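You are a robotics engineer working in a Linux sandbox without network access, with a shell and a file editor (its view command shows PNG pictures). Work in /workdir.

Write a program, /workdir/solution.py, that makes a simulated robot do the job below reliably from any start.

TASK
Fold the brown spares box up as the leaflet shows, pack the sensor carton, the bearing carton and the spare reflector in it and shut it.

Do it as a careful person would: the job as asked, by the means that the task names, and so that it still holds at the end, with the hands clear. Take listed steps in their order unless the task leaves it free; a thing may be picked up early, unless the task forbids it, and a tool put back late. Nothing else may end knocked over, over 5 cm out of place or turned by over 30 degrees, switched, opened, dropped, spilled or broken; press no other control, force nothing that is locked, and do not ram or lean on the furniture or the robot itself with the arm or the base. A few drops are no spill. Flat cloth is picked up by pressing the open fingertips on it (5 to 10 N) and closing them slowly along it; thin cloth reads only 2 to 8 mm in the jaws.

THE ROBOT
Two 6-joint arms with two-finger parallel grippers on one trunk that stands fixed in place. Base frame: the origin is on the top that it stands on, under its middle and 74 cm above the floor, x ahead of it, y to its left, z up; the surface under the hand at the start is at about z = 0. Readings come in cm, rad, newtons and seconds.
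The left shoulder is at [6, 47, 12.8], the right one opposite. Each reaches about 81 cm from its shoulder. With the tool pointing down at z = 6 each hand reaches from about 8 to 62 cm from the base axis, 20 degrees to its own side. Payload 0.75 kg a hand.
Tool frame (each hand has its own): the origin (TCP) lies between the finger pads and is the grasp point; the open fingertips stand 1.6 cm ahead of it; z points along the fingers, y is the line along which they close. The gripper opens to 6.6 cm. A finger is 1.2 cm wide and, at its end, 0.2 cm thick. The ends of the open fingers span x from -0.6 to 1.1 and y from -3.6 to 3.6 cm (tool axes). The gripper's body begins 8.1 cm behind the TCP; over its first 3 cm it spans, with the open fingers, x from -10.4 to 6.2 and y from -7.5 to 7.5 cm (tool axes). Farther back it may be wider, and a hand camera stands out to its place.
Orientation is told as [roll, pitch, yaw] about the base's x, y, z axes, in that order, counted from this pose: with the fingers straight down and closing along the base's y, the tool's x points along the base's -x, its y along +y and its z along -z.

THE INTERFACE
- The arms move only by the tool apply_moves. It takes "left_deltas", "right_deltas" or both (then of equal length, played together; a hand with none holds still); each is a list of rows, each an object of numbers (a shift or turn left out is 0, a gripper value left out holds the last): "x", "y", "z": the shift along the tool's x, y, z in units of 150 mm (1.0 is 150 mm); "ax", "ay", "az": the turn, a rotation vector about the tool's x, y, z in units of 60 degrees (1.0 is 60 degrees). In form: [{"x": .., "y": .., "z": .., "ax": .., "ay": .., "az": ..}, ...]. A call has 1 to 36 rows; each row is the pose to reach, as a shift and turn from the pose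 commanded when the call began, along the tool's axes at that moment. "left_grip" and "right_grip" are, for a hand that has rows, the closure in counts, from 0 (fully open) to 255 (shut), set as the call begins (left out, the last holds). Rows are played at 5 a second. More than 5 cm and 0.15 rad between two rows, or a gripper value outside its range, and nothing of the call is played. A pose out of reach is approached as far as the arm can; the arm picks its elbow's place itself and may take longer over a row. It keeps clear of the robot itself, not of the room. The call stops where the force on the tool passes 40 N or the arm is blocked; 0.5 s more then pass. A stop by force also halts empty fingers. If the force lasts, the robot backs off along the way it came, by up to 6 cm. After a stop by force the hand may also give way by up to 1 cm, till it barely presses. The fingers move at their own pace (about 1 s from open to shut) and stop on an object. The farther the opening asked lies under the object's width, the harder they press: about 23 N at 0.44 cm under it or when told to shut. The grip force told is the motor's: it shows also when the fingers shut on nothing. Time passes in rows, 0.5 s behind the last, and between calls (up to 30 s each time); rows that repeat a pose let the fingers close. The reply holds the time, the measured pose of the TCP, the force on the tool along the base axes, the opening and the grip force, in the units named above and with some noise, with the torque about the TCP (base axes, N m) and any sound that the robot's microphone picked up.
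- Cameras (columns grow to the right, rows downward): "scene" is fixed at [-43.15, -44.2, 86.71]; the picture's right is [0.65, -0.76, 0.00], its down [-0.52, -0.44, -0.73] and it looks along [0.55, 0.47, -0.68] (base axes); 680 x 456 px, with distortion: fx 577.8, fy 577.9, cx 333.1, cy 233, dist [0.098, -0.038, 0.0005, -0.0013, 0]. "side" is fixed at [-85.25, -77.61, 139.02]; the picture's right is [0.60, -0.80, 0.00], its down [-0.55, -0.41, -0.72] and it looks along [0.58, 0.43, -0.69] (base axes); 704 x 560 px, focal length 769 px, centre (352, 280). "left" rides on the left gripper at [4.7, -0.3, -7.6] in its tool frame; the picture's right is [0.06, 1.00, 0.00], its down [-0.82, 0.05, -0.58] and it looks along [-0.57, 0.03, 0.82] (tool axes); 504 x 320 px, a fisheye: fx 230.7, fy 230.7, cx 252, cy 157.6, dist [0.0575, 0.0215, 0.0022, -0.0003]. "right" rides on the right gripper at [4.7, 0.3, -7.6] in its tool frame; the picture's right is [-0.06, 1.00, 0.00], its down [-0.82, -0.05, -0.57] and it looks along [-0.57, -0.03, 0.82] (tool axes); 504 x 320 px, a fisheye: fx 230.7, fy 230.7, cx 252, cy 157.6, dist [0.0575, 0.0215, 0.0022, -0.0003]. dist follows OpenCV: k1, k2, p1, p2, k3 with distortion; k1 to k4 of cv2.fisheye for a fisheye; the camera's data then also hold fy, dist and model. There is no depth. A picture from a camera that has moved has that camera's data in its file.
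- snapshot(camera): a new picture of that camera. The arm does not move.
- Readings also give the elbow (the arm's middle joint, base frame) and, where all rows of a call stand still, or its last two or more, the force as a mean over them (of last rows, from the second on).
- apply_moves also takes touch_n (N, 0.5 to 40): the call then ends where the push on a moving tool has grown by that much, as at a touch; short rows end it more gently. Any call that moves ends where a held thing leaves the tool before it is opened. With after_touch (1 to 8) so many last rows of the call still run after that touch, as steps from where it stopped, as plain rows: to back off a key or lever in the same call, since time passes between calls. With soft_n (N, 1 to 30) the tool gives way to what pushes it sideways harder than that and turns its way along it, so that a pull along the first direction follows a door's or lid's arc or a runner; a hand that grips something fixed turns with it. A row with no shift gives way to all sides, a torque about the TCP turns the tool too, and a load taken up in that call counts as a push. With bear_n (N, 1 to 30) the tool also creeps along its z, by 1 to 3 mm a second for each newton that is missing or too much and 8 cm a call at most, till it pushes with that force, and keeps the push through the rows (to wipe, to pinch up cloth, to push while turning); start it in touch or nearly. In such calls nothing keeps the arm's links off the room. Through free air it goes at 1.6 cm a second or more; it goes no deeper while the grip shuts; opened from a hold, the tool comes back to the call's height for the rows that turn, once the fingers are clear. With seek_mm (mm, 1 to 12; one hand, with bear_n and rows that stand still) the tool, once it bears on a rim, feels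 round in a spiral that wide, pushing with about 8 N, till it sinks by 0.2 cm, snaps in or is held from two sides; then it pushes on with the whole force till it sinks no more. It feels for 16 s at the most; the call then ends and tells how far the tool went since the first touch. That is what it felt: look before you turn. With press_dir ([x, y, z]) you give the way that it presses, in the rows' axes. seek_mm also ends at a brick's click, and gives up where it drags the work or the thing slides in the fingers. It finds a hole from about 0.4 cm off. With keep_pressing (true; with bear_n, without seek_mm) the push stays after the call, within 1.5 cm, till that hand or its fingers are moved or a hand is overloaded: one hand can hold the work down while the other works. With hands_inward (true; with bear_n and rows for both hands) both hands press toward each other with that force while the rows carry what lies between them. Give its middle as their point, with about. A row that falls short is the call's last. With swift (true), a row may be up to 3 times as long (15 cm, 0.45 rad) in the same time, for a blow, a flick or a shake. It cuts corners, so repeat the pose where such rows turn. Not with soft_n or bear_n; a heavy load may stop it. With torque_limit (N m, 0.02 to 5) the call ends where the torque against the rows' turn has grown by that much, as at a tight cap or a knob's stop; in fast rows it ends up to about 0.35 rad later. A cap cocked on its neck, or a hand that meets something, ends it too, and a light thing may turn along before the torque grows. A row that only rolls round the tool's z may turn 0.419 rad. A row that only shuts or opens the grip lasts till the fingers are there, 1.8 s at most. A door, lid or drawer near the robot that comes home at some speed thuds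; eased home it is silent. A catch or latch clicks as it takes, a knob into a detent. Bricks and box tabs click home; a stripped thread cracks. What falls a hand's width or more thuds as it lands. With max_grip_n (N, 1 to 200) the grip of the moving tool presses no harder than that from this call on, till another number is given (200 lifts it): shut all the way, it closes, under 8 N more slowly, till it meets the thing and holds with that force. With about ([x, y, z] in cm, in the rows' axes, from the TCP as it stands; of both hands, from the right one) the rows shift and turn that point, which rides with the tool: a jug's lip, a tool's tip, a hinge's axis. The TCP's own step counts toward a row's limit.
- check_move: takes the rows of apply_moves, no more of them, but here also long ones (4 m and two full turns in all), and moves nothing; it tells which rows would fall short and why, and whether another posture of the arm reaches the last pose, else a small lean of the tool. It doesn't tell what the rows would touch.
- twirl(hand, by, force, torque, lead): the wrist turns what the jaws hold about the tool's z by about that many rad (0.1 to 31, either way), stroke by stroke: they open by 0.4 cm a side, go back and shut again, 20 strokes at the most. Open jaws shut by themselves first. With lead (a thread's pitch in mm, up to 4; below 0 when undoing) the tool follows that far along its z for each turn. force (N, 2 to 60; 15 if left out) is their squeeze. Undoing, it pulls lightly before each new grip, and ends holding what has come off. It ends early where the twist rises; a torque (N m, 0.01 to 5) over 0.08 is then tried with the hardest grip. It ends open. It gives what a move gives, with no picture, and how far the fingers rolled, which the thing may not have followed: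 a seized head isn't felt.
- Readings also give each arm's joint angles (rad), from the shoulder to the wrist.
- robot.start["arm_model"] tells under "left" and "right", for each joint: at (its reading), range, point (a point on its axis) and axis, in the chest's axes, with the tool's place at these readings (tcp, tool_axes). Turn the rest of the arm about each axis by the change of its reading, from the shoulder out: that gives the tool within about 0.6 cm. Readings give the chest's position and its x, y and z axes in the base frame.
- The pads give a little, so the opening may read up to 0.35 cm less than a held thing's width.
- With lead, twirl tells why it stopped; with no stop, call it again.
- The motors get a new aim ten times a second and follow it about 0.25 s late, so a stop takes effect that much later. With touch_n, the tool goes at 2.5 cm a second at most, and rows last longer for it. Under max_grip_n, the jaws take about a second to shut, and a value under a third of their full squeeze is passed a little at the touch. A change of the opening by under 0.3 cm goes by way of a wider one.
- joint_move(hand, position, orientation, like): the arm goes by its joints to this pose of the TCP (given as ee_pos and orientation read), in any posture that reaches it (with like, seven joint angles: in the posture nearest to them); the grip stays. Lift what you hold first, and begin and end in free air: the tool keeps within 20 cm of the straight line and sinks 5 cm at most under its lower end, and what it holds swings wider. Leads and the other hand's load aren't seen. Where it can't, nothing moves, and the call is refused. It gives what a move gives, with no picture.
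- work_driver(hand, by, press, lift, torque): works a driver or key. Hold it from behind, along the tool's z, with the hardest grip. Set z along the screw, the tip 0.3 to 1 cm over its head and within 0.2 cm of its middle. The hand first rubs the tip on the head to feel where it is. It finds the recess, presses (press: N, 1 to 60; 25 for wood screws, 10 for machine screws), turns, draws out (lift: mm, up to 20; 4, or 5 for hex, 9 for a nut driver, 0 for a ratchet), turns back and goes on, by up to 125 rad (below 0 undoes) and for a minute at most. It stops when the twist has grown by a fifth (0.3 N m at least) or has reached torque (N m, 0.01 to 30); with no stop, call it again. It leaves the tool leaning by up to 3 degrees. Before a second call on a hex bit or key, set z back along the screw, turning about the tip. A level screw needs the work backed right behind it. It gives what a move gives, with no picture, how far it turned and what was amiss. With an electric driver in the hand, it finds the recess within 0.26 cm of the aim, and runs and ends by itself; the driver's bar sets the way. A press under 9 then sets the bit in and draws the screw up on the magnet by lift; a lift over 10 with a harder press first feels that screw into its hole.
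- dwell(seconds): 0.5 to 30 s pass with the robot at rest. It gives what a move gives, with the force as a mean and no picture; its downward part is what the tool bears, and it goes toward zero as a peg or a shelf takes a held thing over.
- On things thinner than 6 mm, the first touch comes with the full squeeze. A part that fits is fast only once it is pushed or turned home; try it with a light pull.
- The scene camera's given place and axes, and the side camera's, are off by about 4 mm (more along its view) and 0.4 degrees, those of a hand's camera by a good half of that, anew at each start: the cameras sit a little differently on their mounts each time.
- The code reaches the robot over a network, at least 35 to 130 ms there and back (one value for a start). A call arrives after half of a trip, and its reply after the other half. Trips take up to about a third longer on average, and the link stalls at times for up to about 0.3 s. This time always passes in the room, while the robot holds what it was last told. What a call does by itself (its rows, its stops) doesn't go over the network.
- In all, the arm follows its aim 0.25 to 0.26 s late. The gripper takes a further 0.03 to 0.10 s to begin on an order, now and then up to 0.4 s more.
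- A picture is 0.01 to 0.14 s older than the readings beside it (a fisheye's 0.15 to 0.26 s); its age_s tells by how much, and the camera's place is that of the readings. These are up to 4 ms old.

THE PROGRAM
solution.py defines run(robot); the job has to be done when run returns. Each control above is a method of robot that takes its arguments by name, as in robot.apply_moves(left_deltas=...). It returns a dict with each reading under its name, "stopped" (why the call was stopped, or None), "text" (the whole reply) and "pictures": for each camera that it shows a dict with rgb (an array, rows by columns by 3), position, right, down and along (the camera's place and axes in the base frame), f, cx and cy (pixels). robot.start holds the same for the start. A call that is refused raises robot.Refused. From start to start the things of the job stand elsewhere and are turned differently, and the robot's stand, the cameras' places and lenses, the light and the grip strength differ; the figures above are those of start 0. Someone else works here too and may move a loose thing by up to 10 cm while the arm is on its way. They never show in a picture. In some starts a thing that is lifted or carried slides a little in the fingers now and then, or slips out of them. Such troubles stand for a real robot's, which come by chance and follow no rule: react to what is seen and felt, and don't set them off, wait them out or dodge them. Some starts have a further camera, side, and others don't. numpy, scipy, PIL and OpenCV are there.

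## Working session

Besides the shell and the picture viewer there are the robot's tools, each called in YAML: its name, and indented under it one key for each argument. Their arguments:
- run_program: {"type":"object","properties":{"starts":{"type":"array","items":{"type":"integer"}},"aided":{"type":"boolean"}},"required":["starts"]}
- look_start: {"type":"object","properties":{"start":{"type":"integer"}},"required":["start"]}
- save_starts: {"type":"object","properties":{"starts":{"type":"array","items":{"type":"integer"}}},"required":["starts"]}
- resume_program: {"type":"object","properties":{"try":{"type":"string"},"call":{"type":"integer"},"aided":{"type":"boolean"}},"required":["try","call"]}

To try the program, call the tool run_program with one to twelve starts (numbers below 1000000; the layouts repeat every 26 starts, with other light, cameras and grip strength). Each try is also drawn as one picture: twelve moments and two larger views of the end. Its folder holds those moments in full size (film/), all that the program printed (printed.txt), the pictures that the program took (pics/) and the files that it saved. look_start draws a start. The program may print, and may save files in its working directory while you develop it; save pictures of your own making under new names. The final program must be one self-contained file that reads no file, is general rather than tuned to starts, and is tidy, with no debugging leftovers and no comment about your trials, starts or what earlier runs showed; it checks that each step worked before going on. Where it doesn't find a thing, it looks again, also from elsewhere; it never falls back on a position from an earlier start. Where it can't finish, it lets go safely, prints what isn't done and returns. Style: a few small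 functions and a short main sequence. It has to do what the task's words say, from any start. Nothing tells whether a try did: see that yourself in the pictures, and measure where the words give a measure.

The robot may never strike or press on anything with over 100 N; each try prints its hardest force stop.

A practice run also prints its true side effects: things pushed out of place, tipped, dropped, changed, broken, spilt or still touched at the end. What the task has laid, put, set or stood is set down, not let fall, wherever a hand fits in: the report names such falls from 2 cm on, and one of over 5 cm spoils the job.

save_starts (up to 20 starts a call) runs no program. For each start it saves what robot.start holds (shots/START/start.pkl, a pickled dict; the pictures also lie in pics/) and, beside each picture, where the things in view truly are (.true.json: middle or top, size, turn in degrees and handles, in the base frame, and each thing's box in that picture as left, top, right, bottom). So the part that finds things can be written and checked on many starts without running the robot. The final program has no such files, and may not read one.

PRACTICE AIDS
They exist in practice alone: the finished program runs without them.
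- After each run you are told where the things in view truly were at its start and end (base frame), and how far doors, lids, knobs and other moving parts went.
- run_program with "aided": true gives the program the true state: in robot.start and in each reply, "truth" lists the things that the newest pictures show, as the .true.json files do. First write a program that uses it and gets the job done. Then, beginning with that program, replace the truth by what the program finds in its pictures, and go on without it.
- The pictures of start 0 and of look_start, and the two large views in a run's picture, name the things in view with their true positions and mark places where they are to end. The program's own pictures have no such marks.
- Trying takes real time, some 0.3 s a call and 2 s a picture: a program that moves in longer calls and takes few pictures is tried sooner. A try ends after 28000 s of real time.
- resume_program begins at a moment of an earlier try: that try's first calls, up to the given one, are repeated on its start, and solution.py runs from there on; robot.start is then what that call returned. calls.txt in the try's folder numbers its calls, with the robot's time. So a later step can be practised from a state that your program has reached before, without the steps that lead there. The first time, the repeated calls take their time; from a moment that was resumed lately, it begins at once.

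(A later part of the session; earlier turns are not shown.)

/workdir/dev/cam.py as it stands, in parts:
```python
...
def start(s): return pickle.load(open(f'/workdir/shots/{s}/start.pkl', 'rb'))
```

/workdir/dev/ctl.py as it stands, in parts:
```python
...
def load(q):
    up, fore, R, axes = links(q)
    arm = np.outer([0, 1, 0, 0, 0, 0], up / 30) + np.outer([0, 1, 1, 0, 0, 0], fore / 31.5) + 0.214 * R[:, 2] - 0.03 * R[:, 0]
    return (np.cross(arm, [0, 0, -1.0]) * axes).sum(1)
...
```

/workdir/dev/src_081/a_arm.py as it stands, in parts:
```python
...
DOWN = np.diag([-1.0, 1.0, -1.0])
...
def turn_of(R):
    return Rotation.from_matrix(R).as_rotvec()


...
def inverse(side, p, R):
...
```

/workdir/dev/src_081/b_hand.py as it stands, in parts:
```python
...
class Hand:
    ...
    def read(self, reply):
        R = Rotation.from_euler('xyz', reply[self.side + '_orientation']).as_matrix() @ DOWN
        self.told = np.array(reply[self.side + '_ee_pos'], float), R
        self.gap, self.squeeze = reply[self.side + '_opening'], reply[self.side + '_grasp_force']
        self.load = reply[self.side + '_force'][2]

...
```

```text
truly, at the end (base frame, cm): brown spares box middle [18.9, -6.5, 0.2], turned -178.0 degrees; sensor carton middle [16.6, -9.7, 1.4], turned -178.0 degrees; brown spares box inside top [18.9, -6.7, 0.3], turned -178.0 degrees; bearing carton middle [22.5, -6.9, 1.3], turned -179.0 degrees; spare reflector middle [15.2, -4.2, 1.2], turned -178.0 degrees; orange wiper middle [35.2, 35.7, 1.9], its own corners [[25.3, 33.6, 2.6], [26.5, 41.3, 0.1], [45.1, 45.6, 0.1], [32.3, 31.3, 1.0]], 28% lying open; leaflet middle [48.7, -24.8, 13.3], turned -94.0 degrees; blue t-shirt middle [57.1, 37.6, 4.6], its own corners (two of the hem, then the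 upper outer ends) [[47.3, 41.9, 0.2], [50.5, 40.1, 0.1], [47.4, 33.6, 3.1], [47.5, 35.1, 0.4]], the middle of its top edge [63.0, 35.5, 7.9], 13% lying open; brown spares box left back ear middle [25.2, -14.1, 2.6], turned to 89.7 degrees (shut 90.0, open 0.0); brown spares box back wall middle [19.2, -14.8, 2.6], turned to 87.5 degrees (shut 90.0, open 0.0); brown spares box right back ear middle [13.2, -14.6, 2.6], turned to 89.7 degrees (shut 90.0, open 0.0); brown spares box lid middle [18.9, -7.2, 4.6], turned to 94.8 degrees (shut 90.0, open 0.0); spares tray middle [26.7, 12.4, 0.7], turned -94.0 degrees; brown spares box left lid wing middle [27.2, -6.7, 2.8], turned to 88.5 degrees (shut 90.0, open 0.0); brown spares box left side middle [27.6, -6.2, 2.6], turned to 89.6 degrees (shut 90.0, open 0.0); brown spares box right lid wing middle [10.7, -7.3, 2.8], turned to 89.4 degrees (shut 90.0, open 0.0)
truly, parts that move: brown spares box left back ear turns from 90 (shut) to 0 (open) degrees: 0 at the start, -0.1 to 149.6 on the way, 89.7 at the end; brown spares box left lid wing turns from 90 (shut) to 0 (open) degrees: 0 at the start, -0.1 to 148.8 on the way, 88.5 at the end; brown spares box left side turns from 90 (shut) to 0 (open) degrees: 0 at the start, 0 to 131.3 on the way, 89.6 at the end; brown spares box left front ear turns from 90 (shut) to 0 (open) degrees: -0 at the start, -1 to 149.4 on the way, 89.6 at the end; brown spares box inner wall turns from 90 (shut) to 0 (open) degrees: 0 at the start, 0 to 108.1 on the way, 99.5 at the end; brown spares box wall top turns from 90 (shut) to 0 (open) degrees: -0 at the start, -0.4 to 98.3 on the way, 79.5 at the end; brown spares box back wall turns from 90 (shut) to 0 (open) degrees: -0 at the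 start, -1.5 to 90.6 on the way, 87.5 at the end; brown spares box front wall turns from 90 (shut) to 0 (open) degrees: -0 at the start, -2.1 to 90.6 on the way, 89.5 at the end

start 117: the program ran to its end; ended at 1223 s after 572 calls; force stops 0; side effects: none; picture: runs/084_start117/film.png
truly, at the start (base frame, cm): brown spares box middle [7.9, -15.1, 0.2], turned -178.0 degrees; sensor carton middle [16.8, 13.7, 1.5], turned 109.0 degrees; brown spares box inside top [7.9, -15.3, 0.3], turned -178.0 degrees; bearing carton middle [24.5, 16.0, 1.4], turned 109.0 degrees; spare reflector middle [32.1, 18.2, 1.3], turned 102.0 degrees; spares tray middle [24.5, 16.0, 0.7], turned 106.0 degrees; leaflet middle [48.2, -26.8, 13.3], turned -74.0 degrees; orange wiper middle [35.2, 35.7, 1.9], its own corners [[25.3, 33.6, 2.6], [26.5, 41.3, 0.1], [45.1, 45.6, 0.1], [32.3, 31.2, 1.0]], 28% lying open; brown spares box left side middle [18.9, -14.8, 0.2], turned to 0.0 degrees (shut 90.0, open 0.0); brown spares box left front ear middle [18.6, -4.1, 0.2], turned to -0.0 degrees (shut 90.0, open 0.0); brown spares box left back ear middle [19.2, -25.4, 0.2], turned to 0.0 degrees (shut 90.0, open 0.0); blue t-shirt middle [57.2, 37.6, 4.6], its own corners (two of the hem, then the upper outer ends) [[47.3, 41.9, 0.2], [50.5, 40.0, 0.1], [47.5, 33.6, 3.1], [47.5, 35.1, 0.4]], the middle of its top edge [63.0, 35.4, 7.9], 13% lying open; brown spares box front wall middle [7.6, -4.6, 0.2], turned to -0.0 degrees (shut 90.0, open 0.0); brown spares box wall top middle [7.5, -1.8, 0.2], turned to -0.0 degrees (shut 90.0, open 0.0); brown spares box left lid wing middle [18.5, -35.8, 0.2], turned to 0.0 degrees (shut 90.0, open 0.0); brown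 spares box back wall middle [8.2, -25.7, 0.2], turned to -0.0 degrees (shut 90.0, open 0.0)
truly, at the end (base frame, cm): brown spares box middle [19.1, -6.8, 0.2], turned -179.0 degrees; sensor carton middle [16.9, -9.9, 1.4], turned -179.0 degrees; brown spares box inside top [19.1, -7.0, 0.3], turned -179.0 degrees; bearing carton middle [23.5, -6.9, 1.3], turned 91.0 degrees; spare reflector middle [16.1, -4.4, 1.2], turned -179.0 degrees; orange wiper middle [35.2, 35.7, 1.9], its own corners [[25.3, 33.6, 2.6], [26.5, 41.3, 0.1], [45.1, 45.6, 0.1], [32.3, 31.2, 1.0]], 28% lying open; leaflet middle [48.2, -26.8, 13.3], turned -74.0 degrees; blue t-shirt middle [57.2, 37.6, 4.6], its own corners (two of the hem, then the upper outer ends) [[47.3, 41.9, 0.2], [50.5, 40.0, 0.1], [47.5, 33.6, 3.1], [47.5, 35.1, 0.4]], the middle of its top edge [63.0, 35.4, 7.9], 13% lying open; brown spares box left back ear middle [25.2, -14.5, 2.6], turned to 89.7 degrees (shut 90.0, open 0.0); brown spares box back wall middle [19.3, -15.1, 2.6], turned to 87.5 degrees (shut 90.0, open 0.0); brown spares box right back ear middle [13.3, -14.7, 2.6], turned to 89.7 degrees (shut 90.0, open 0.0); spares tray middle [24.5, 16.0, 0.7], turned 106.0 degrees; brown spares box lid middle [19.1, -7.5, 4.6], turned to 94.7 degrees (shut 90.0, open 0.0); brown spares box left lid wing middle [27.3, -7.1, 2.8], turned to 91.4 degrees (shut 90.0, open 0.0); brown spares box left side middle [27.8, -6.7, 2.6], turned to 89.6 degrees (shut 90.0, open 0.0); brown spares box right lid wing middle [10.9, -7.4, 2.8], turned to 90.2 degrees (shut 90.0, open 0.0)
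truly, parts that move: brown spares box left side turns from 90 (shut) to 0 (open) degrees: 0 at the start, 0 to 132.2 on the way, 89.6 at the end; brown spares box left front ear turns from 90 (shut) to 0 (open) degrees: -0 at the start, -0.5 to 147.5 on the way, 89.6 at the end; brown spares box left back ear turns from 90 (shut) to 0 (open) degrees: 0 at the start, 0 to 148.2 on the way, 89.7 at the end; brown spares box front wall turns from 90 (shut) to 0 (open) degrees: -0 at the start, -2.5 to 90.5 on the way, 89.5 at the end; brown spares box wall top turns from 90 (shut) to 0 (open) degrees: -0 at the start, -0.3 to 97.3 on the way, 80.4 at the end; brown spares box left lid wing turns from 90 (shut) to 0 (open) degrees: 0 at the start, 0 to 154.4 on the way, 91.4 at the end; brown spares box back wall turns from 90 (shut) to 0 (open) degrees: -0 at the start, -1.6 to 90.5 on the way, 87.5 at the end; brown spares box lid turns from 90 (shut) to 0 (open) degrees: 0 at the start, -1 to 94.7 on the way, 94.7 at the end

start 119: the program ran to its end; ended at 1279 s after 623 calls; force stops 0; side effects: none; picture: runs/084_start119/film.png
truly, at the start (base frame, cm): brown spares box middle [15.8, -18.7, 0.2], turned -177.0 degrees; sensor carton middle [12.3, 29.0, 1.5], turned 1.0 degrees; brown spares box inside top [15.8, -18.9, 0.3], turned -177.0 degrees; bearing carton middle [12.0, 21.0, 1.4], turned 1.0 degrees; spare reflector middle [11.7, 13.0, 1.3], turned -6.0 degrees; brown spares box left front ear middle [26.3, -7.5, 0.2], turned to -0.0 degrees (shut 90.0, open 0.0); leaflet middle [48.2, -18.6, 13.3], turned -82.0 degrees; brown spares box left side middle [26.8, -18.2, 0.2], turned to 0.0 degrees (shut 90.0, open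 0.0); orange wiper middle [35.2, 35.7, 1.9], its own corners [[25.3, 33.6, 2.6], [26.5, 41.3, 0.1], [45.1, 45.6, 0.1], [32.3, 31.2, 1.0]], 28% lying open; brown spares box wall top middle [15.2, -5.4, 0.2], turned to -0.0 degrees (shut 90.0, open 0.0); brown spares box inner wall middle [15.1, -2.8, 0.2], turned to 0.0 degrees (shut 90.0, open 0.0); brown spares box front wall middle [15.3, -8.2, 0.2], turned to -0.0 degrees (shut 90.0, open 0.0); brown spares box left back ear middle [27.3, -28.8, 0.2], turned to 0.0 degrees (shut 90.0, open 0.0); blue t-shirt middle [57.2, 37.6, 4.6], its own corners (two of the hem, then the upper outer ends) [[47.3, 41.9, 0.2], [50.5, 40.0, 0.1], [47.5, 33.6, 3.1], [47.5, 35.1, 0.4]], the middle of its top edge [63.0, 35.4, 7.9], 13% lying open; brown spares box right front ear middle [4.3, -8.5, 0.2], turned to -0.0 degrees (shut 90.0, open 0.0); spares tray middle [12.0, 21.0, 0.7], turned -2.0 degrees
truly, at the end (base frame, cm): brown spares box middle [19.8, -6.0, 0.2], turned 179.0 degrees; sensor carton middle [16.9, -9.3, 1.4], turned 0.0 degrees; brown spares box inside top [19.8, -6.2, 0.3], turned 179.0 degrees; bearing carton middle [23.9, -6.7, 1.3], turned -2.0 degrees; spare reflector middle [17.0, -3.8, 1.2], turned -1.0 degrees; orange wiper middle [35.2, 35.7, 1.9], its own corners [[25.3, 33.6, 2.6], [26.5, 41.3, 0.1], [45.1, 45.6, 0.1], [32.3, 31.2, 1.0]], 28% lying open; blue t-shirt middle [57.2, 37.6, 4.6], its own corners (two of the hem, then the upper outer ends) [[47.3, 41.9, 0.2], [50.5, 40.0, 0.1], [47.5, 33.6, 3.1], [47.5, 35.1, 0.4]], the middle of its top edge [63.0, 35.4, 7.9], 13% lying open; leaflet middle [48.2, -18.6, 13.3], turned -82.0 degrees; brown spares box left back ear middle [25.6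, -14.0, 2.6], turned to 89.7 degrees (shut 90.0, open 0.0); brown spares box back wall middle [19.6, -14.3, 2.6], turned to 87.5 degrees (shut 90.0, open 0.0); brown spares box right back ear middle [13.7, -13.7, 2.6], turned to 89.7 degrees (shut 90.0, open 0.0); spares tray middle [12.0, 21.0, 0.7], turned -2.0 degrees; brown spares box lid middle [19.8, -6.7, 4.7], turned to 94.1 degrees (shut 90.0, open 0.0); brown spares box left lid wing middle [28.1, -6.6, 2.9], turned to 87.8 degrees (shut 90.0, open 0.0); brown spares box left side middle [28.5, -6.2, 2.6], turned to 89.5 degrees (shut 90.0, open 0.0); brown spares box right lid wing middle [11.5, -6.3, 2.9], turned to 88.6 degrees (shut 90.0, open 0.0)
truly, parts that move: brown spares box left front ear turns from 90 (shut) to 0 (open) degrees: -0 at the start, -1.3 to 148.6 on the way, 89.6 at the end; brown spares box left side turns from 90 (shut) to 0 (open) degrees: 0 at the start, 0 to 132.2 on the way, 89.5 at the end; brown spares box wall top turns from 90 (shut) to 0 (open) degrees: -0 at the start, -0.4 to 97.4 on the way, 80.3 at the end; brown spares box inner wall turns from 90 (shut) to 0 (open) degrees: 0 at the start, 0 to 107.2 on the way, 98.8 at the end; brown spares box front wall turns from 90 (shut) to 0 (open) degrees: -0 at the start, -3 to 90.6 on the way, 89.5 at the end; brown spares box left back ear turns from 90 (shut) to 0 (open) degrees: 0 at the start, 0 to 150.5 on the way, 89.7 at the end; brown spares box right front ear turns from 90 (shut) to 0 (open) degrees: -0 at the start, -0.8 to 146.7 on the way, 89.6 at the end; brown spares box back wall turns from 90 (shut) to 0 (open) degrees: -0 at the start, -1.6 to 90.5 on the way, 87.5 at the end

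start 124: the program ran to its end; ended at 1338 s after 628 calls; force stops 1, the hardest at 40 N; side effects: none; picture: runs/084_start124/film.png
truly, at the start (base frame, cm): brown spares box middle [15.2, -18.1, 0.2], turned -174.0 degrees; sensor carton middle [22.6, 13.5, 1.5], turned -96.0 degrees; brown spares box inside top [15.2, -18.2, 0.3], turned -174.0 degrees; bearing carton middle [14.7, 14.7, 1.4], turned -96.0 degrees; spare reflector middle [6.8, 16.0, 1.3], turned -103.0 degrees; leaflet middle [49.0, -14.8, 13.3], turned -94.0 degrees; orange wiper middle [35.2, 35.7, 1.9], its own corners [[25.3, 33.6, 2.6], [26.5, 41.3, 0.1], [45.1, 45.6, 0.1], [32.3, 31.3, 1.0]], 28% lying open; brown spares box left side middle [26.2, -16.8, 0.2], turned to 0.0 degrees (shut 90.0, open 0.0); brown spares box left front ear middle [25.0, -6.1, 0.2], turned to -0.0 degrees (shut 90.0, open 0.0); brown spares box left back ear middle [27.4, -27.3, 0.2], turned to 0.0 degrees (shut 90.0, open 0.0); brown spares box front wall middle [14.0, -7.5, 0.2], turned to -0.0 degrees (shut 90.0, open 0.0); spares tray middle [14.7, 14.7, 0.7], turned -99.0 degrees; brown spares box wall top middle [13.7, -4.8, 0.2], turned to -0.0 degrees (shut 90.0, open 0.0); blue t-shirt middle [57.1, 37.6, 4.6], its own corners (two of the hem, then the upper outer ends) [[47.3, 41.9, 0.2], [50.5, 40.1, 0.1], [47.4, 33.6, 3.1], [47.5, 35.1, 0.4]], the middle of its top edge [63.0, 35.5, 7.9], 13% lying open; brown spares box back wall middle [16.4, -28.6, 0.2], turned to -0.0 degrees (shut 90.0, open 0.0); brown spares box inner wall middle [13.4, -2.1, 0.2], turned to 0.0 degrees (shut 90.0, open 0.0)
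truly, at the end (base frame, cm): brown spares box middle [18.6, -5.2, 0.2], turned -179.0 degrees; sensor carton middle [15.4, -8.5, 1.4], turned -179.0 degrees; brown spares box inside top [18.6, -5.3, 0.3], turned -179.0 degrees; bearing carton middle [23.1, -5.5, 1.3], turned -88.0 degrees; spare reflector middle [15.2, -3.1, 1.2], turned -180.0 degrees; orange wiper middle [35.2, 35.7, 1.9], its own corners [[25.3, 33.6, 2.6], [26.5, 41.3, 0.1], [45.1, 45.6, 0.1], [32.3, 31.3, 1.0]], 28% lying open; blue t-shirt middle [57.1, 37.6, 4.6], its own corners (two of the hem, then the upper outer ends) [[47.3, 41.9, 0.2], [50.5, 40.1, 0.1], [47.4, 33.6, 3.1], [47.5, 35.1, 0.4]], the middle of its top edge [63.0, 35.5, 7.9], 13% lying open; brown spares box left back ear middle [24.7, -12.8, 2.6], turned to 89.7 degrees (shut 90.0, open 0.0); brown spares box back wall middle [18.8, -13.4, 2.6], turned to 87.5 degrees (shut 90.0, open 0.0); leaflet middle [49.0, -14.8, 13.3], turned -94.0 degrees; brown spares box right back ear middle [12.8, -13.1, 2.6], turned to 89.7 degrees (shut 90.0, open 0.0); brown spares box lid middle [18.6, -5.9, 4.7], turned to 94.7 degrees (shut 90.0, open 0.0); brown spares box left lid wing middle [26.9, -5.4, 2.8], turned to 87.8 degrees (shut 90.0, open 0.0); brown spares box left side middle [27.2, -4.9, 2.6], turned to 89.6 degrees (shut 90.0, open 0.0); spares tray middle [14.7, 14.7, 0.7], turned -99.0 degrees; brown spares box right lid wing middle [10.4, -5.8, 2.8], turned to 91.2 degrees (shut 90.0, open 0.0)
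truly, parts that move: brown spares box left side turns from 90 (shut) to 0 (open) degrees: 0 at the start, 0 to 133.4 on the way, 89.6 at the end; brown spares box left front ear turns from 90 (shut) to 0 (open) degrees: -0 at the start, -1.2 to 147.3 on the way, 89.6 at the end; brown spares box left back ear turns from 90 (shut) to 0 (open) degrees: 0 at the start, -1.7 to 150.6 on the way, 89.7 at the end; brown spares box front wall turns from 90 (shut) to 0 (open) degrees: -0 at the start, -0.7 to 90.6 on the way, 89.5 at the end; brown spares box wall top turns from 90 (shut) to 0 (open) degrees: -0 at the start, -0.4 to 97.7 on the way, 80.9 at the end; brown spares box back wall turns from 90 (shut) to 0 (open) degrees: -0 at the start, -1.5 to 90.5 on the way, 87.5 at the end; brown spares box inner wall turns from 90 (shut) to 0 (open) degrees: 0 at the start, 0 to 107.7 on the way, 98.1 at the end; brown spares box left lid wing turns from 90 (shut) to 0 (open) degrees: 0 at the start, 0 to 145.1 on the way, 87.8 at the end

start 125: the program ran to its end; ended at 26 s after 20 calls; force stops 0; side effects: none; picture: runs/084_start125/film.png
truly, at the start (base frame, cm): brown spares box middle [16.1, -13.6, 0.2], turned -178.0 degrees; sensor carton middle [9.9, 24.0, 1.5], turned 81.0 degrees; brown spares box inside top [16.1, -13.8, 0.3], turned -178.0 degrees; bearing carton middle [17.8, 22.4, 1.4], turned 81.0 degrees; spare reflector middle [25.6, 20.8, 1.3], turned 74.0 degrees; leaflet middle [49.9, -12.4, 13.3], turned -94.0 degrees; brown spares box left front ear middle [26.7, -2.4, 0.2], turned to -0.0 degrees (shut 90.0, open 0.0); brown spares box left side middle [27.1, -13.2, 0.2], turned to 0.0 degrees (shut 90.0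, open 0.0); orange wiper middle [35.2, 45.7, 1.9], its own corners [[25.3, 43.6, 2.6], [26.5, 51.3, 0.1], [45.1, 55.6, 0.1], [32.3, 41.2, 1.0]], 28% lying open; brown spares box front wall middle [15.6, -3.1, 0.2], turned to -0.0 degrees (shut 90.0, open 0.0); brown spares box wall top middle [15.5, -0.3, 0.2], turned to -0.0 degrees (shut 90.0, open 0.0); brown spares box inner wall middle [15.4, 2.4, 0.2], turned to 0.0 degrees (shut 90.0, open 0.0); brown spares box left back ear middle [27.5, -23.7, 0.2], turned to 0.0 degrees (shut 90.0, open 0.0); blue t-shirt middle [57.2, 47.6, 4.6], its own corners (two of the hem, then the upper outer ends) [[47.3, 51.9, 0.2], [50.5, 50.0, 0.1], [47.5, 43.6, 3.1], [47.5, 45.1, 0.4]], the middle of its top edge [63.0, 45.4, 7.9], 13% lying open; spares tray middle [17.8, 22.4, 0.7], turned 78.0 degrees; brown spares box back wall middle [16.5, -24.2, 0.2], turned to -0.0 degrees (shut 90.0, open 0.0)
truly, at the end (base frame, cm): brown spares box middle [16.1, -13.6, 0.2], turned -178.0 degrees; sensor carton middle [9.9, 24.0, 1.5], turned 81.0 degrees; brown spares box inside top [16.1, -13.8, 0.3], turned -178.0 degrees; bearing carton middle [17.8, 22.4, 1.4], turned 81.0 degrees; spare reflector middle [25.6, 20.8, 1.3], turned 74.0 degrees; leaflet middle [49.9, -12.4, 13.3], turned -94.0 degrees; orange wiper middle [35.2, 45.7, 1.9], its own corners [[25.3, 43.6, 2.6], [26.5, 51.3, 0.1], [45.1, 55.6, 0.1], [32.3, 41.2, 1.0]], 28% lying open; brown spares box left back ear middle [27.5, -23.7, 0.2], turned to 0.0 degrees (shut 90.0, open 0.0); blue t-shirt middle [57.2, 47.6, 4.6], its own corners (two of the hem, then the upper outer ends) [[47.3, 51.9, 0.2], [50.5, 50.0, 0.1], [47.5, 43.6, 3.1], [47.5, 45.1, 0.4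]], the middle of its top edge [63.0, 45.4, 7.9], 13% lying open; brown spares box left side middle [27.1, -13.2, 0.2], turned to 0.0 degrees (shut 90.0, open 0.0); brown spares box left lid wing middle [26.9, -34.1, 0.2], turned to 0.0 degrees (shut 90.0, open 0.0); brown spares box left front ear middle [26.7, -2.4, 0.2], turned to -0.0 degrees (shut 90.0, open 0.0); spares tray middle [17.8, 22.4, 0.7], turned 78.0 degrees; brown spares box back wall middle [16.5, -24.2, 0.2], turned to -0.0 degrees (shut 90.0, open 0.0); brown spares box lid middle [16.9, -34.2, 0.2], turned to 0.0 degrees (shut 90.0, open 0.0)
truly, parts that move: brown spares box left front ear turns from 90 (shut) to 0 (open) degrees: -0 at the start, -0 to -0 on the way, -0 at the end; brown spares box left side turns from 90 (shut) to 0 (open) degrees: 0 at the start, 0 to 0 on the way, 0 at the end; brown spares box front wall turns from 90 (shut) to 0 (open) degrees: -0 at the start, -0 to -0 on the way, -0 at the end; brown spares box wall top turns from 90 (shut) to 0 (open) degrees: -0 at the start, -0 to -0 on the way, -0 at the end; brown spares box inner wall turns from 90 (shut) to 0 (open) degrees: 0 at the start, 0 to 0 on the way, 0 at the end; brown spares box left back ear turns from 90 (shut) to 0 (open) degrees: 0 at the start, 0 to 0 on the way, 0 at the end; brown spares box back wall turns from 90 (shut) to 0 (open) degrees: -0 at the start, -0 to -0 on the way, -0 at the end; brown spares box left lid wing turns from 90 (shut) to 0 (open) degrees: 0 at the start, 0 to 0 on the way, 0 at the end

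start 128: the program ran to its end; ended at 1172 s after 563 calls; force stops 0; side effects: none; picture: runs/084_start128/film.png
truly, at the start (base frame, cm): brown spares box middle [16.3, -11.5, 0.2], turned 178.0 degrees; sensor carton middle [5.3, 26.3, 1.5], turned 88.0 degrees; brown spares box inside top [16.3, -11.7, 0.3], turned 178.0 degrees; bearing carton middle [13.2, 25.7, 1.4], turned 88.0 degrees; spare reflector middle [21.2, 25.0, 1.3], turned 81.0 degrees; brown spares box left lid wing middle [25.5, -32.8, 0.2], turned to 0.0 degrees (shut 90.0, open 0.0); orange wiper middle [35.2, 45.7, 1.9], its own corners [[25.3, 43.6, 2.6], [26.5, 51.3, 0.1], [45.1, 55.6, 0.1], [32.3, 41.2, 1.0]], 28% lying open; brown spares box lid flap middle [15.1, -41.7, 0.2], turned to 0.0 degrees (shut 90.0, open 0.0); brown spares box left back ear middle [26.9, -22.4, 0.2], turned to 0.0 degrees (shut 90.0, open 0.0); brown spares box lid middle [15.5, -32.1, 0.2], turned to 0.0 degrees (shut 90.0, open 0.0); spares tray middle [13.2, 25.7, 0.7], turned 85.0 degrees; leaflet middle [49.7, -12.0, 13.3], turned -94.0 degrees; brown spares box back wall middle [15.9, -22.1, 0.2], turned to -0.0 degrees (shut 90.0, open 0.0); blue t-shirt middle [57.2, 47.6, 4.6], its own corners (two of the hem, then the upper outer ends) [[47.3, 51.9, 0.2], [50.5, 50.0, 0.1], [47.5, 43.6, 3.1], [47.5, 45.1, 0.4]], the middle of its top edge [63.0, 45.4, 7.9], 13% lying open; brown spares box left side middle [27.3, -11.9, 0.2], turned to 0.0 degrees (shut 90.0, open 0.0); brown spares box right lid wing middle [5.4, -32.0, 0.2], turned to 0.0 degrees (shut 90.0, open 0.0)
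truly, at the end (base frame, cm): brown spares box middle [19.2, -6.8, 0.2], turned -179.0 degrees; sensor carton middle [16.9, -10.0, 1.4], turned -178.0 degrees; brown spares box inside top [19.2, -6.9, 0.3], turned -179.0 degrees; bearing carton middle [23.6, -6.9, 1.3], turned 91.0 degrees; spare reflector middle [15.9, -4.6, 1.2], turned 1.0 degrees; orange wiper middle [35.2, 45.7, 1.9], its own corners [[25.3, 43.6, 2.6], [26.5, 51.3, 0.1], [45.1, 55.6, 0.1], [32.3, 41.2, 1.0]], 28% lying open; blue t-shirt middle [57.2, 47.6, 4.6], its own corners (two of the hem, then the upper outer ends) [[47.3, 51.9, 0.2], [50.5, 50.0, 0.1], [47.5, 43.6, 3.1], [47.5, 45.1, 0.4]], the middle of its top edge [63.0, 45.4, 7.9], 13% lying open; brown spares box left back ear middle [25.3, -14.5, 2.6], turned to 89.4 degrees (shut 90.0, open 0.0); brown spares box back wall middle [19.4, -15.0, 2.6], turned to 87.5 degrees (shut 90.0, open 0.0); spares tray middle [13.2, 25.7, 0.7], turned 85.0 degrees; brown spares box right back ear middle [13.4, -14.7, 2.6], turned to 89.4 degrees (shut 90.0, open 0.0); leaflet middle [49.7, -12.0, 13.3], turned -94.0 degrees; brown spares box lid middle [19.2, -7.5, 4.7], turned to 94.1 degrees (shut 90.0, open 0.0); brown spares box left lid wing middle [27.5, -7.1, 2.9], turned to 88.8 degrees (shut 90.0, open 0.0); brown spares box left side middle [27.9, -6.6, 2.6], turned to 89.6 degrees (shut 90.0, open 0.0); brown spares box right lid wing middle [11.0, -7.4, 2.9], turned to 89.5 degrees (shut 90.0, open 0.0)
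truly, parts that move: brown spares box left lid wing turns from 90 (shut) to 0 (open) degrees: 0 at the start, 0 to 149.5 on the way, 88.8 at the end; brown spares box lid flap turns from 90 (shut) to 0 (open) degrees: 0 at the start, -17.3 to 134.9 on the way, 85.6 at the end; brown spares box left back ear turns from 90 (shut) to 0 (open) degrees: 0 at the start, -1 to 149.5 on the way, 89.4 at the end; brown spares box lid turns from 90 (shut) to 0 (open) degrees: 0 at the start, -0.9 to 94.1 on the way, 94.1 at the end; brown spares box back wall turns from 90 (shut) to 0 (open) degrees: -0 at the start, -1.5 to 90.5 on the way, 87.5 at the end; brown spares box left side turns from 90 (shut) to 0 (open) degrees: 0 at the start, 0 to 132.5 on the way, 89.6 at the end; brown spares box right lid wing turns from 90 (shut) to 0 (open) degrees: 0 at the start, 0 to 156.6 on the way, 89.5 at the end; brown spares box right back ear turns from 90 (shut) to 0 (open) degrees: 0 at the start, -0.3 to 150.1 on the way, 89.4 at the end

start 129: the program ran to its end; ended at 1352 s after 610 calls; force stops 0; side effects: none; picture: runs/084_start129/film.png
truly, at the start (base frame, cm): brown spares box middle [22.7, -13.7, 0.2], turned 179.0 degrees; sensor carton middle [23.9, 16.1, 1.5], turned -88.0 degrees; brown spares box inside top [22.7, -13.8, 0.3], turned 179.0 degrees; bearing carton middle [15.9, 16.3, 1.4], turned -88.0 degrees; spare reflector middle [7.9, 16.5, 1.3], turned -95.0 degrees; brown spares box left front ear middle [33.8, -3.0, 0.2], turned to -0.0 degrees (shut 90.0, open 0.0); brown spares box left side middle [33.7, -13.8, 0.2], turned to 0.0 degrees (shut 90.0, open 0.0); brown spares box front wall middle [22.8, -3.1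, 0.2], turned to -0.0 degrees (shut 90.0, open 0.0); brown spares box wall top middle [22.8, -0.4, 0.2], turned to -0.0 degrees (shut 90.0, open 0.0); brown spares box inner wall middle [22.8, 2.3, 0.2], turned to 0.0 degrees (shut 90.0, open 0.0); leaflet middle [48.3, -22.6, 13.3], turned -100.0 degrees; brown spares box left back ear middle [33.6, -24.3, 0.2], turned to 0.0 degrees (shut 90.0, open 0.0); brown spares box right front ear middle [11.7, -2.8, 0.2], turned to -0.0 degrees (shut 90.0, open 0.0); brown spares box back wall middle [22.6, -24.2, 0.2], turned to -0.0 degrees (shut 90.0, open 0.0); spares tray middle [15.9, 16.3, 0.7], turned -91.0 degrees; brown spares box right side middle [11.6, -13.6, 0.2], turned to 0.0 degrees (shut 90.0, open 0.0)
truly, at the end (base frame, cm): brown spares box middle [19.2, -6.6, 0.2], turned -178.0 degrees; sensor carton middle [16.5, -9.9, 1.4], turned 2.0 degrees; brown spares box inside top [19.2, -6.8, 0.3], turned -178.0 degrees; bearing carton middle [23.2, -6.9, 1.3], turned -90.0 degrees; spare reflector middle [16.1, -4.6, 1.2], turned -178.0 degrees; orange wiper middle [35.2, 35.7, 1.9], its own corners [[25.3, 33.6, 2.6], [26.5, 41.3, 0.1], [45.1, 45.6, 0.1], [32.3, 31.2, 1.0]], 28% lying open; leaflet middle [48.3, -22.6, 13.3], turned -100.0 degrees; blue t-shirt middle [57.2, 37.6, 4.6], its own corners (two of the hem, then the upper outer ends) [[47.3, 41.9, 0.2], [50.5, 40.0, 0.1], [47.5, 33.6, 3.1], [47.5, 35.1, 0.4]], the middle of its top edge [63.0, 35.4, 7.9], 13% lying open; brown spares box left back ear middle [25.4, -14.3, 2.6], turned to 89.4 degrees (shut 90.0, open 0.0); brown spares box back wall middle [19.4, -14.9, 2.6], turned to 87.5 degrees (shut 90.0, open 0.0); brown spares box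 right back ear middle [13.5, -14.6, 2.6], turned to 89.4 degrees (shut 90.0, open 0.0); brown spares box lid middle [19.2, -7.3, 4.7], turned to 94.4 degrees (shut 90.0, open 0.0); brown spares box left lid wing middle [27.4, -6.9, 2.8], turned to 89.4 degrees (shut 90.0, open 0.0); spares tray middle [15.9, 16.3, 0.7], turned -91.0 degrees; brown spares box left side middle [27.9, -6.4, 2.6], turned to 89.6 degrees (shut 90.0, open 0.0); brown spares box right lid wing middle [11.0, -7.3, 2.8], turned to 88.5 degrees (shut 90.0, open 0.0)
truly, parts that move: brown spares box left front ear turns from 90 (shut) to 0 (open) degrees: -0 at the start, -0.4 to 149.7 on the way, 89.6 at the end; brown spares box left side turns from 90 (shut) to 0 (open) degrees: 0 at the start, 0 to 133.1 on the way, 89.6 at the end; brown spares box front wall turns from 90 (shut) to 0 (open) degrees: -0 at the start, -2.1 to 90.6 on the way, 89.5 at the end; brown spares box wall top turns from 90 (shut) to 0 (open) degrees: -0 at the start, -0.4 to 97.8 on the way, 80.7 at the end; brown spares box inner wall turns from 90 (shut) to 0 (open) degrees: 0 at the start, 0 to 107 on the way, 98.3 at the end; brown spares box left back ear turns from 90 (shut) to 0 (open) degrees: 0 at the start, -1 to 150.2 on the way, 89.4 at the end; brown spares box right front ear turns from 90 (shut) to 0 (open) degrees: -0 at the start, -1.1 to 147.2 on the way, 89.6 at the end; brown spares box back wall turns from 90 (shut) to 0 (open) degrees: -0 at the start, -1.6 to 90.5 on the way, 87.5 at the end
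```

```bash
cd /workdir; cp -r src dev/src_084; ./S 084 | cut -c1-200 | awk '/^==/{n=0} n++<8'
```

```text
== 084_start32 0:0 1:3 2:21 3:68 4:95 5:138 6:190 7:190 8:204 9:215 10:227 11:242 12:269 13:278 14:319 15:327 16:347 17:365 18:389 19:404 CUT
   S+=88 S-=88 FE+=89 BE+=88 BE-=90 FW=90 FE-=90 WT=79 IW=101 BW=43 W+=90 LID=0 FL=-4 W-=91
== 084_start108 0:0 1:4 2:22 3:39 4:66 5:124 6:176 7:176 8:190 9:201 10:213 11:228 12:255 13:264 14:301 15:309 16:329 17:347 18:371 19:386 20:409 21:425 22:463 23:507 24:551 25:593 26:597
   S+=90 S-=89 FE+=90 BE+=89 BE-=90 FW=90 FE-=90 WT=80 IW=100 BW=88 W+=87 LID=93 FL=87 W-=93
== 084_start109 0:0 1:3 2:21 3:38 4:65 5:148 6:219 7:219 8:233 9:244 10:256 11:271 12:298 13:307 14:344 15:352 16:372 17:390 18:414 19:429 20:453 21:469 22:507 23:544 24:595 25:637 26:641
   moved 266 fold_ear:786 lea(47.7,-11.3,13.3,-80.0,0)
   S+=90 S-=88 FE+=89 BE+=90 BE-=89 FW=90 FE-=90 WT=81 IW=100 BW=88 FL=87 W+=87 LID=94 W-=89
== 084_start111 0:0 1:2 2:20 3:37 4:64 5:110 6:162 7:162 8:176 9:187 10:199 11:214 12:241 13:250 14:290 15:298 16:318 17:336 18:382 19:397 20:421 21:437 22:481 23:521 24:558 25:600 26:604
   S+=88 S-=89 FE+=91 BE+=89 BE-=89 FE-=90 FW=90 WT=80 IW=99 BW=88 W+=91 LID=95 FL=85 W-=88
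== 084_start112 0:0 1:4 2:22 3:39 4:66 5:109 6:161 7:161 8:175 9:186 10:198 11:213 12:240 13:249 CUT
   V 317 LOST 78 0.49 [ 17.6 -12.7   0.3] [  5.6 -14.1  27.3] S+=79/83 FW=27/53 WT=0/40 IW=0/73 BW=0/-40 t=0/28
   V 321 LOST 78 0.46 [ 17.6 -12.7   0.3] [  5.6 -14.1  27.3] S+=79/83 FW=27/53 WT=0/40 IW=0/72 BW=0/-40 t=0/28
   V 325 LOST 83 0.53 [ 17.6 -12.7   0.3] [  5.6 -14.1  27.3] S+=79/83 FW=27/53 WT=0/40 IW=0/72 BW=0/-40 t=0/28
   V 329 LOST 90 0.56 [ 17.6 -12.7   0.3] [  5.6 -14.1  27.3] S+=79/83 FW=27/53 WT=0/40 IW=0/72 BW=0/-30 t=0/28
   !! FAILED 329 the box was not recognised ['persist:1272', 'once:1388', 'roll_front:853', 'look:569']
   V 343 LOST 80 0.5 [ 17.6 -12.7   0.3] [  5.6 -14.1  27.3] FW=27/52 WT=0/40 IW=0/72 BW=0/-30 t=0/28
   V 347 LOST 81 0.47 [ 17.6 -12.7   0.3] [  5.6 -14.1  27.3] FW=27/52 WT=0/40 IW=0/72 BW=0/-30 t=0/28
== 084_start113 0:0 1:2 2:20 3:37 4:64 5:107 6:159 7:159 8:173 9:184 10:196 11:211 12:238 13:247 14:285 15:293 16:313 17:331 18:354 19:369 20:392 21:408 22:444 23:485 24:522 25:564 26:568
   S+=88 S-=89 FE+=90 FW=90 BE+=90 BE-=91 FE-=90 IW=101 WT=79 BW=88 W+=89 LID=95 FL=86 W-=90
== 084_start117 0:0 1:3 2:21 3:38 4:65 5:108 6:163 7:163 8:177 9:188 10:200 11:215 12:242 13:251 14:290 15:298 16:318 17:336 18:360 19:375 20:399 21:415 22:451 23:489 24:526 25:568 26:572
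   S+=88 S-=88 FE+=91 BE+=90 BE-=90 FW=90 FE-=90 WT=81 IW=100 BW=88 W+=92 LID=94 FL=86 W-=91
== 084_start119 0:0 1:3 2:25 3:42 4:74 5:147 6:217 7:217 8:231 9:242 10:254 11:269 12:296 13:305 14:340 15:348 16:368 17:386 18:409 19:424 20:447 21:463 22:501 23:539 24:577 25:619 26:623
   S+=90 S-=90 FE+=90 FW=91 BE+=90 IW=100 BE-=90 FE-=90 WT=81 BW=88 W+=88 LID=93 FL=87 W-=89
== 084_start124 0:0 1:2 2:20 3:37 4:64 5:121 6:173 7:173 8:187 9:198 10:210 11:225 12:252 13:261 14:302 15:310 16:330 17:348 18:372 19:387 20:434 21:450 22:490 23:530 24:582 25:624 26:628
   !! 83 stroke:715 stopped in row 16 (right hand):  at 40 N 
   S+=88 S-=88 FE+=89 BE+=90 BE-=90 FE-=90 FW=90 WT=81 IW=98 BW=88 W+=86 LID=95 FL=85 W-=92
== 084_start125 0:0 CUT
   !! 3 park:208 stopped in row 17 (right hand): the arm was blocked; the commanded pose is now the measured one
   !! 4 let_go:1265 right hand : row 1 (row 1: joint 3, 5 at its end (1 is at the shoulder); short by 0.
   !! 8 let_go:1265 right hand : row 1 (row 1: joint 3, 5 at its end (1 is at the shoulder); short by 2.
   !! 10 park:208 right hand : row 1 (row 1: joint 3, 5 at its end (1 is at the shoulder); short by 2.
   !! 12 park:208 right hand : row 1 (row 1: joint 3, 5 at its end (1 is at the shoulder); short by 2.
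   !! 13 park:208 right hand : row 1 (row 1: joint 3, 5 at its end (1 is at the shoulder); short by 2.
   !! 14 let_go:1265 right hand : row 1 (row 1: joint 3, 5 at its end (1 is at the shoulder); short by 0.
== 084_start128 0:0 1:3 2:21 3:38 4:65 5:108 6:160 7:160 8:174 9:185 10:197 11:212 12:239 13:248 14:283 15:291 16:311 17:329 18:352 19:367 20:389 21:405 22:443 23:480 24:517 25:559 26:563
   S+=88 S-=89 FE+=90 BE+=89 BE-=90 FW=90 FE-=90 WT=80 IW=100 BW=88 W+=89 FL=86 LID=94 W-=90
== 084_start129 0:0 1:3 2:21 3:38 4:65 5:108 6:186 7:195 8:209 9:220 10:232 11:247 12:274 13:283 14:328 15:336 16:356 17:374 18:398 19:413 20:436 21:452 22:491 23:527 24:564 25:606 26:610
   S+=88 S-=88 FE+=90 BE+=89 FW=91 BE-=89 FE-=90 WT=80 IW=99 BW=88 FL=85 LID=94 W+=90 W-=89
```

```bash
cd /workdir && ./C 084_start125 0 8 | cut -c1-200; head -8 runs/084_start125/calls.txt | cut -c1-250; ./L 084_start32 '^V' | tail -8; ./C 084_start112 249 313 | cut -c1-190 | awk '!/roll_front:8(7[0-9]) r?l? /||n++<4'
```

```text
# 0 0 clear_hands [] 04:31:26
  1 park:208 l 31.8,45.0,21.9 e-0.2,-0.0,-0.1 F2,-0,0 w6.60/0 box 16.1,-13.6,2.0 sen(9.9,24.0,1.5,81.0,0) bea(17.8,22.4,1.4,81.0,0) spa(25.6,20.8,1.3,74.0,0) lea(49.9,-12
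  2 park:208 r 33.7,-3.5,21.7 e-0.4,-0.4,1.7 F2,4,3 w6.60/0
  3 park:208 r 46.2,-17.8,28.8 e19.2,22.2,4.8 F-1,-1,-2 w6.60/0
!! 3 park:208 stopped in row 17 (right hand): the arm was blocked; the commanded pose is now the measured one
!! FAILED 3 stopped in row 17 (right hand): the arm was blocked; the com ['park:208', 'over:204', 'go:180', 'move:522']
  4 let_go:1265 r 46.2,-17.8,28.8 e0.5,0.3,-0.6 F-0,-1,-2 w6.60/0
!! 4 let_go:1265 right hand out of reach, approached as far as the arm can: row 1 (row 1: joint 3, 5 at its end (1 is at the shoulder); short by 0.
!! FAILED 4 a move fell short ['<lambda>:1261', 'back_off:197', 'go:180', 'move:522']
  5 let_go:1265 l 31.9,45.0,22.7 e0.2,0.0,0.2 F-1,0,-1 w6.60/0
  6 let_go:1265 r 46.3,-17.7,28.7 e0.1,0.1,-0.0 F-1,-0,-1 w6.60/0
  7 let_go:1265 l 31.9,45.0,22.7 e0.2,-0.0,0.3 F-0,-0,-1 w6.60/0
  8 let_go:1265 r 46.3,-17.8,28.7 e4.6,3.4,-6.0 F-1,-1,1 w6.60/0
!! 8 let_go:1265 right hand out of reach, approached as far as the arm can: row 1 (row 1: joint 3, 5 at its end (1 is at the shoulder); short by 2.
!! FAILED 8 a move fell short ['<lambda>:1262', 'back_off:197', 'go:180', 'move:522']
1 2.2 s apply_moves
2 3.1 s apply_moves
3 7.7 s apply_moves
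4 8.5 s apply_moves
5 9.4 s apply_moves
6 10.8 s apply_moves
7 12.3 s apply_moves
8 13.1 s apply_moves
V 432 ok 224 0.95 [19.1 -6.5  0.7] [-0.5 -0.1 -0.3] BW=41/43 FL=0/-4
V 451 ok 216 0.92 [19.1 -6.5  0.6] [-0.5 -0.1 -0.4] BW=41/43 W-=80/90 FL=0/-4
V 455 ok 216 0.92 [19.1 -6.6  0.7] [-0.5 -0.2 -0.3] BW=41/43 W-=81/90 FL=0/-4
V 473 ok 215 0.91 [19.1 -6.6  0.7] [-0.5 -0.2 -0.3] BW=41/43 W-=80/90 FL=0/-4
V 477 ok 218 0.92 [19.1 -6.6  0.6] [-0.5 -0.2 -0.4] BW=41/43 W-=81/90 FL=0/-4
V 495 ok 212 0.93 [19.1 -6.6  0.7] [-0.5 -0.1 -0.3] BW=41/43 W-=80/91 FL=0/-4
V 499 ok 216 0.92 [19.2 -6.7  0.8] [-0.4 -0.2 -0.2] BW=41/43 W-=81/91 FL=0/-4
V 517 ok 220 0.92 [19.1 -6.6  0.7] [-0.5 -0.1 -0.3] BW=41/43 W-=80/91 FL=0/-4
  250 roll_front:852 r -0.3,-11.9,12.1 e-0.3,0.1,0.1 F1,0,0 w6.58/0
  251 view:556 l 0.4,20.0,16.3 e0.4,0.0,0.3 F-0,3,-0 w6.61/0
  252 view:557 l 0.5,20.0,16.3 e0.5,0.0,0.3 F-1,3,-2 w6.61/0
V 254 ok 315 1.0 [ 17.6 -12.7   0.3] [-0.1 -0.1  0.3] FW=27/27
  255 roll_front:855 l -0.0,24.2,13.9 e-0.0,0.2,-0.1 F1,-2,1 w0.00/19
  256 hold_side:830 r 8.7,-2.4,1.8 e-0.2,0.1,-0.0 F1,-1,1 w5.00/0
  257 hold_side:831 r 8.5,-2.3,1.8 e-0.2,0.2,0.0 F2,2,2 w0.32/26 box 17.5,-12.8,2.0 FE+=88 S+=92
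  258 hold_side:832 r 8.4,-2.5,1.7 e-0.3,0.0,-0.1 F3,4,14 w0.32/27
  259 roll_front:857 l 0.1,18.3,2.3 e0.1,0.3,-0.2 F-1,2,1 w0.00/19
  260 roll_front:858 l 0.1,14.4,6.7 e0.1,-0.0,0.3 F-1,7,4 w0.00/20 IW=5 WT=6 FW=44
  261 roll_front:859 l -0.2,16.2,5.6 e-0.2,-0.2,0.2 F-0,-1,0 w5.18/0 FW=49
  262 roll_front:860 l 0.3,10.8,7.3 e0.3,0.1,-0.0 F1,4,0 w5.18/0 FW=82
  263 roll_front:861 l -0.0,6.5,4.7 e-0.0,-0.1,-0.4 F0,3,4 w5.25/1 FE+=90 IW=17 WT=60 FW=90 FE-=102 S-=83
  264 roll_front:861 l 0.1,6.4,3.8 e0.1,-0.0,-0.5 F1,2,6 w5.25/1 IW=26 WT=67 S-=86
  265 leave_side:837 r 8.1,-2.9,1.2 e-0.5,-0.4,-0.6 F-0,-1,-1 w4.03/0
  266 leave_side:838 r 7.1,-5.9,8.8 e-0.3,0.1,-0.1 F0,0,-1 w4.03/0 WT=69
  267 hold_side:830 r -9.2,-2.4,2.0 e-0.2,0.1,0.2 F-0,-2,-0 w5.00/0 S+=88
  268 hold_side:831 r -9.0,-2.3,2.1 e-0.3,0.2,0.3 F-2,-1,2 w0.38/26 IW=24 WT=72 FE-=90 S-=92
  269 hold_side:832 r -9.0,-2.3,2.1 e-0.3,0.2,0.3 F-2,-3,17 w0.38/26
  270 roll_front:864 r -9.0,-2.3,2.1 e-0.3,0.2,0.3 F-2,-2,16 w0.38/27
  271 leave_side:837 r -8.8,-2.6,1.4 e-0.2,-0.1,-0.4 F-1,-0,-1 w3.99/0 S-=88
  272 leave_side:838 r -7.5,-5.8,9.0 e-0.1,0.2,0.1 F-0,0,-2 w3.99/0 WT=74
  273 roll_front:866 r -0.0,-14.7,15.0 e-0.0,0.3,-0.0 F-0,0,-2 w3.99/0
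  274 roll_front:867 l -0.2,6.9,4.4 e-0.2,0.2,-1.0 F-1,2,3 w5.21/1 IW=21 WT=80
  275 roll_front:870 l -0.2,7.1,3.2 e-0.2,0.4,-1.0 F0,1,5 w4.90/0 box 17.3,-12.3,2.0 IW=24 WT=94
  276 roll_front:870 l -0.2,7.1,1.9 e-0.2,0.5,-1.3 F1,-1,5 w4.55/15 box 17.2,-11.8,1.0 t=7 IW=36 WT=87 FW=87 BW=-2 LID=-2
  277 roll_front:870 l -0.3,7.7,0.5 e-0.3,0.8,-1.8 F-0,-5,-0 w3.39/12 box 17.0,-11.6,0.0 IW=66 WT=78
  278 roll_front:870 l -0.5,8.0,0.4 e-0.5,0.6,-1.3 F2,-4,-0 w2.90/24 IW=97 WT=53
  312 roll_front:852 r -0.3,-11.8,12.0 e-0.3,0.2,-0.0 F1,2,1 w3.99/0
  313 view:556 l 0.4,8.3,15.6 e0.4,0.4,-0.4 F0,5,-2 w6.58/0 box 18.2,-13.4,3.0 t=12 BW=-12 LID=-8 S-=90
```

View /workdir/runs/084_start125/pics/000_scene.png

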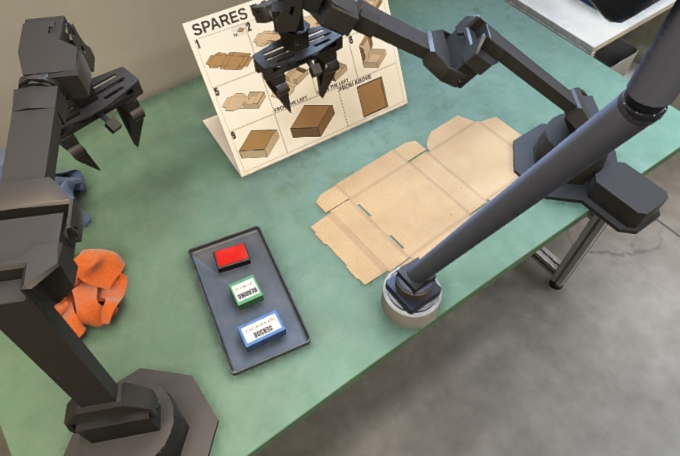

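```bash
cd /workdir && python3 - <<'E'
import pickle,numpy as np,glob
exec(open('src/a_arm.py').read())
np.set_printoptions(precision=2,suppress=True,linewidth=200)
f=open('runs/084_start125/raw.pkl','rb')
for i in range(5):
    d=pickle.load(f); print(d[0],d[1],'aim',d[2][0],'told',d[3][0],inverse(d[1],*d[3]),np.degrees(turn_of(d[3][1]@DOWN)))
A=[]
for p in sorted(glob.glob('shots/*/start.pkl')):
    s=pickle.load(open(p,'rb')); A.append(np.r_[s['left_ee_pos'],s['left_orientation'],s['right_ee_pos'],s['right_orientation']])
A=np.array(A); print(len(A)); print(A.min(0)); print(A.max(0)); print(np.sort(A[:,6]))
E
sed -n '/^  278 /,/^  313 /p' runs/084_start112/log.txt | cut -c1-150 | sed -n '2,5p;30,36p'
```

```text
1 left aim [32.01 45.17 24.02] told [32.04 45.05 23.48] [-0.07 -0.34  1.9  -0.01  1.56 -0.07] [-0.4  -1.2   0.11]
2 right aim [34.24 -3.26 23.49] told [34.05 -3.39 23.32] [1.   0.77 0.35 0.   2.04 0.99] [-0.69  0.51  0.75]
3 right aim [ 26.98 -40.15  25.89] told [ 46.36 -18.02  30.37] [0.62 0.62 0.38 0.01 2.03 0.36] [ 3.74 -5.6  14.98]
4 right aim [ 45.46 -18.93  32.58] told [ 46.36 -18.02  30.37] [0.62 0.62 0.38 0.01 2.03 0.36] [ 3.74 -5.6  14.98]
5 left aim [32.   45.17 25.04] told [32.11 45.07 24.28] [-0.07 -0.34  1.87 -0.01  1.58 -0.07] [-0.51 -1.49  0.17]
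46
[ 27.52   1.01  20.29  -0.     0.01  -0.01  27.26 -47.04  20.2   -0.02   0.01  -0.01]
[42.6  47.72 32.47  0.02  0.02  0.   42.17  1.5  29.3   0.    0.02  0.01]
[27.26 27.44 28.24 28.64 28.66 28.68 28.72 28.76 29.56 29.65 29.86 31.3  31.35 31.96 32.36 32.58 32.66 33.04 33.07 33.2  33.22 33.28 33.28 33.42 33.43 33.47 33.55 33.63 33.89 33.98 34.06 34.55 34.64
 34.81 35.04 35.08 35.32 39.45 39.46 39.47 39.47 39.48 39.48 39.48 39.48 42.17]
  279 roll_front:871 l -0.3,8.3,0.4 e-0.3,0.5,-0.5 F-0,-1,3 w2.80/22 box 17.1,-11.3,0.0 t=5 IW=101 WT=49
  280 roll_front:873 l -0.3,8.3,0.4 e-0.3,0.6,-0.4 F0,0,-0 w2.66/24 IW=110 WT=42
  281 roll_front:873 l -0.3,8.3,0.5 e-0.3,0.5,-0.4 F0,-1,0 w2.62/22
  282 roll_front:873 l -0.3,8.3,0.5 e-0.3,0.5,-0.4 F-0,1,0 w2.59/22 IW=111
  307 roll_front:873 l -0.2,8.3,0.5 e-0.2,0.5,-0.4 F-1,-0,-0 w1.96/22
  308 roll_front:873 l -0.2,8.3,0.5 e-0.2,0.5,-0.4 F0,2,-0 w1.96/22
  309 roll_front:873 l -0.2,8.3,0.5 e-0.2,0.5,-0.4 F-0,1,1 w1.96/21
  310 roll_front:876 l -0.2,8.3,0.5 e-0.2,0.5,-0.4 F-0,0,-0 w1.96/21
  311 roll_front:878 l -0.1,8.1,8.4 e-0.1,0.2,-0.6 F1,0,-2 w6.58/0 box 17.4,-13.9,1.0 IW=134 WT=28 BW=-9 LID=-6
  312 roll_front:852 r -0.3,-11.8,12.0 e-0.3,0.2,-0.0 F1,2,1 w3.99/0
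  313 view:556 l 0.4,8.3,15.6 e0.4,0.4,-0.4 F0,5,-2 w6.58/0 box 18.2,-13.4,3.0 t=12 BW=-12 LID=-8 S-=90
```

save_starts:
  starts: [125]

```text
shots/125: start.pkl, pics/000_scene.true.json, pics/000_right.true.json, pics/000_left.true.json, pics/000_side.true.json
```

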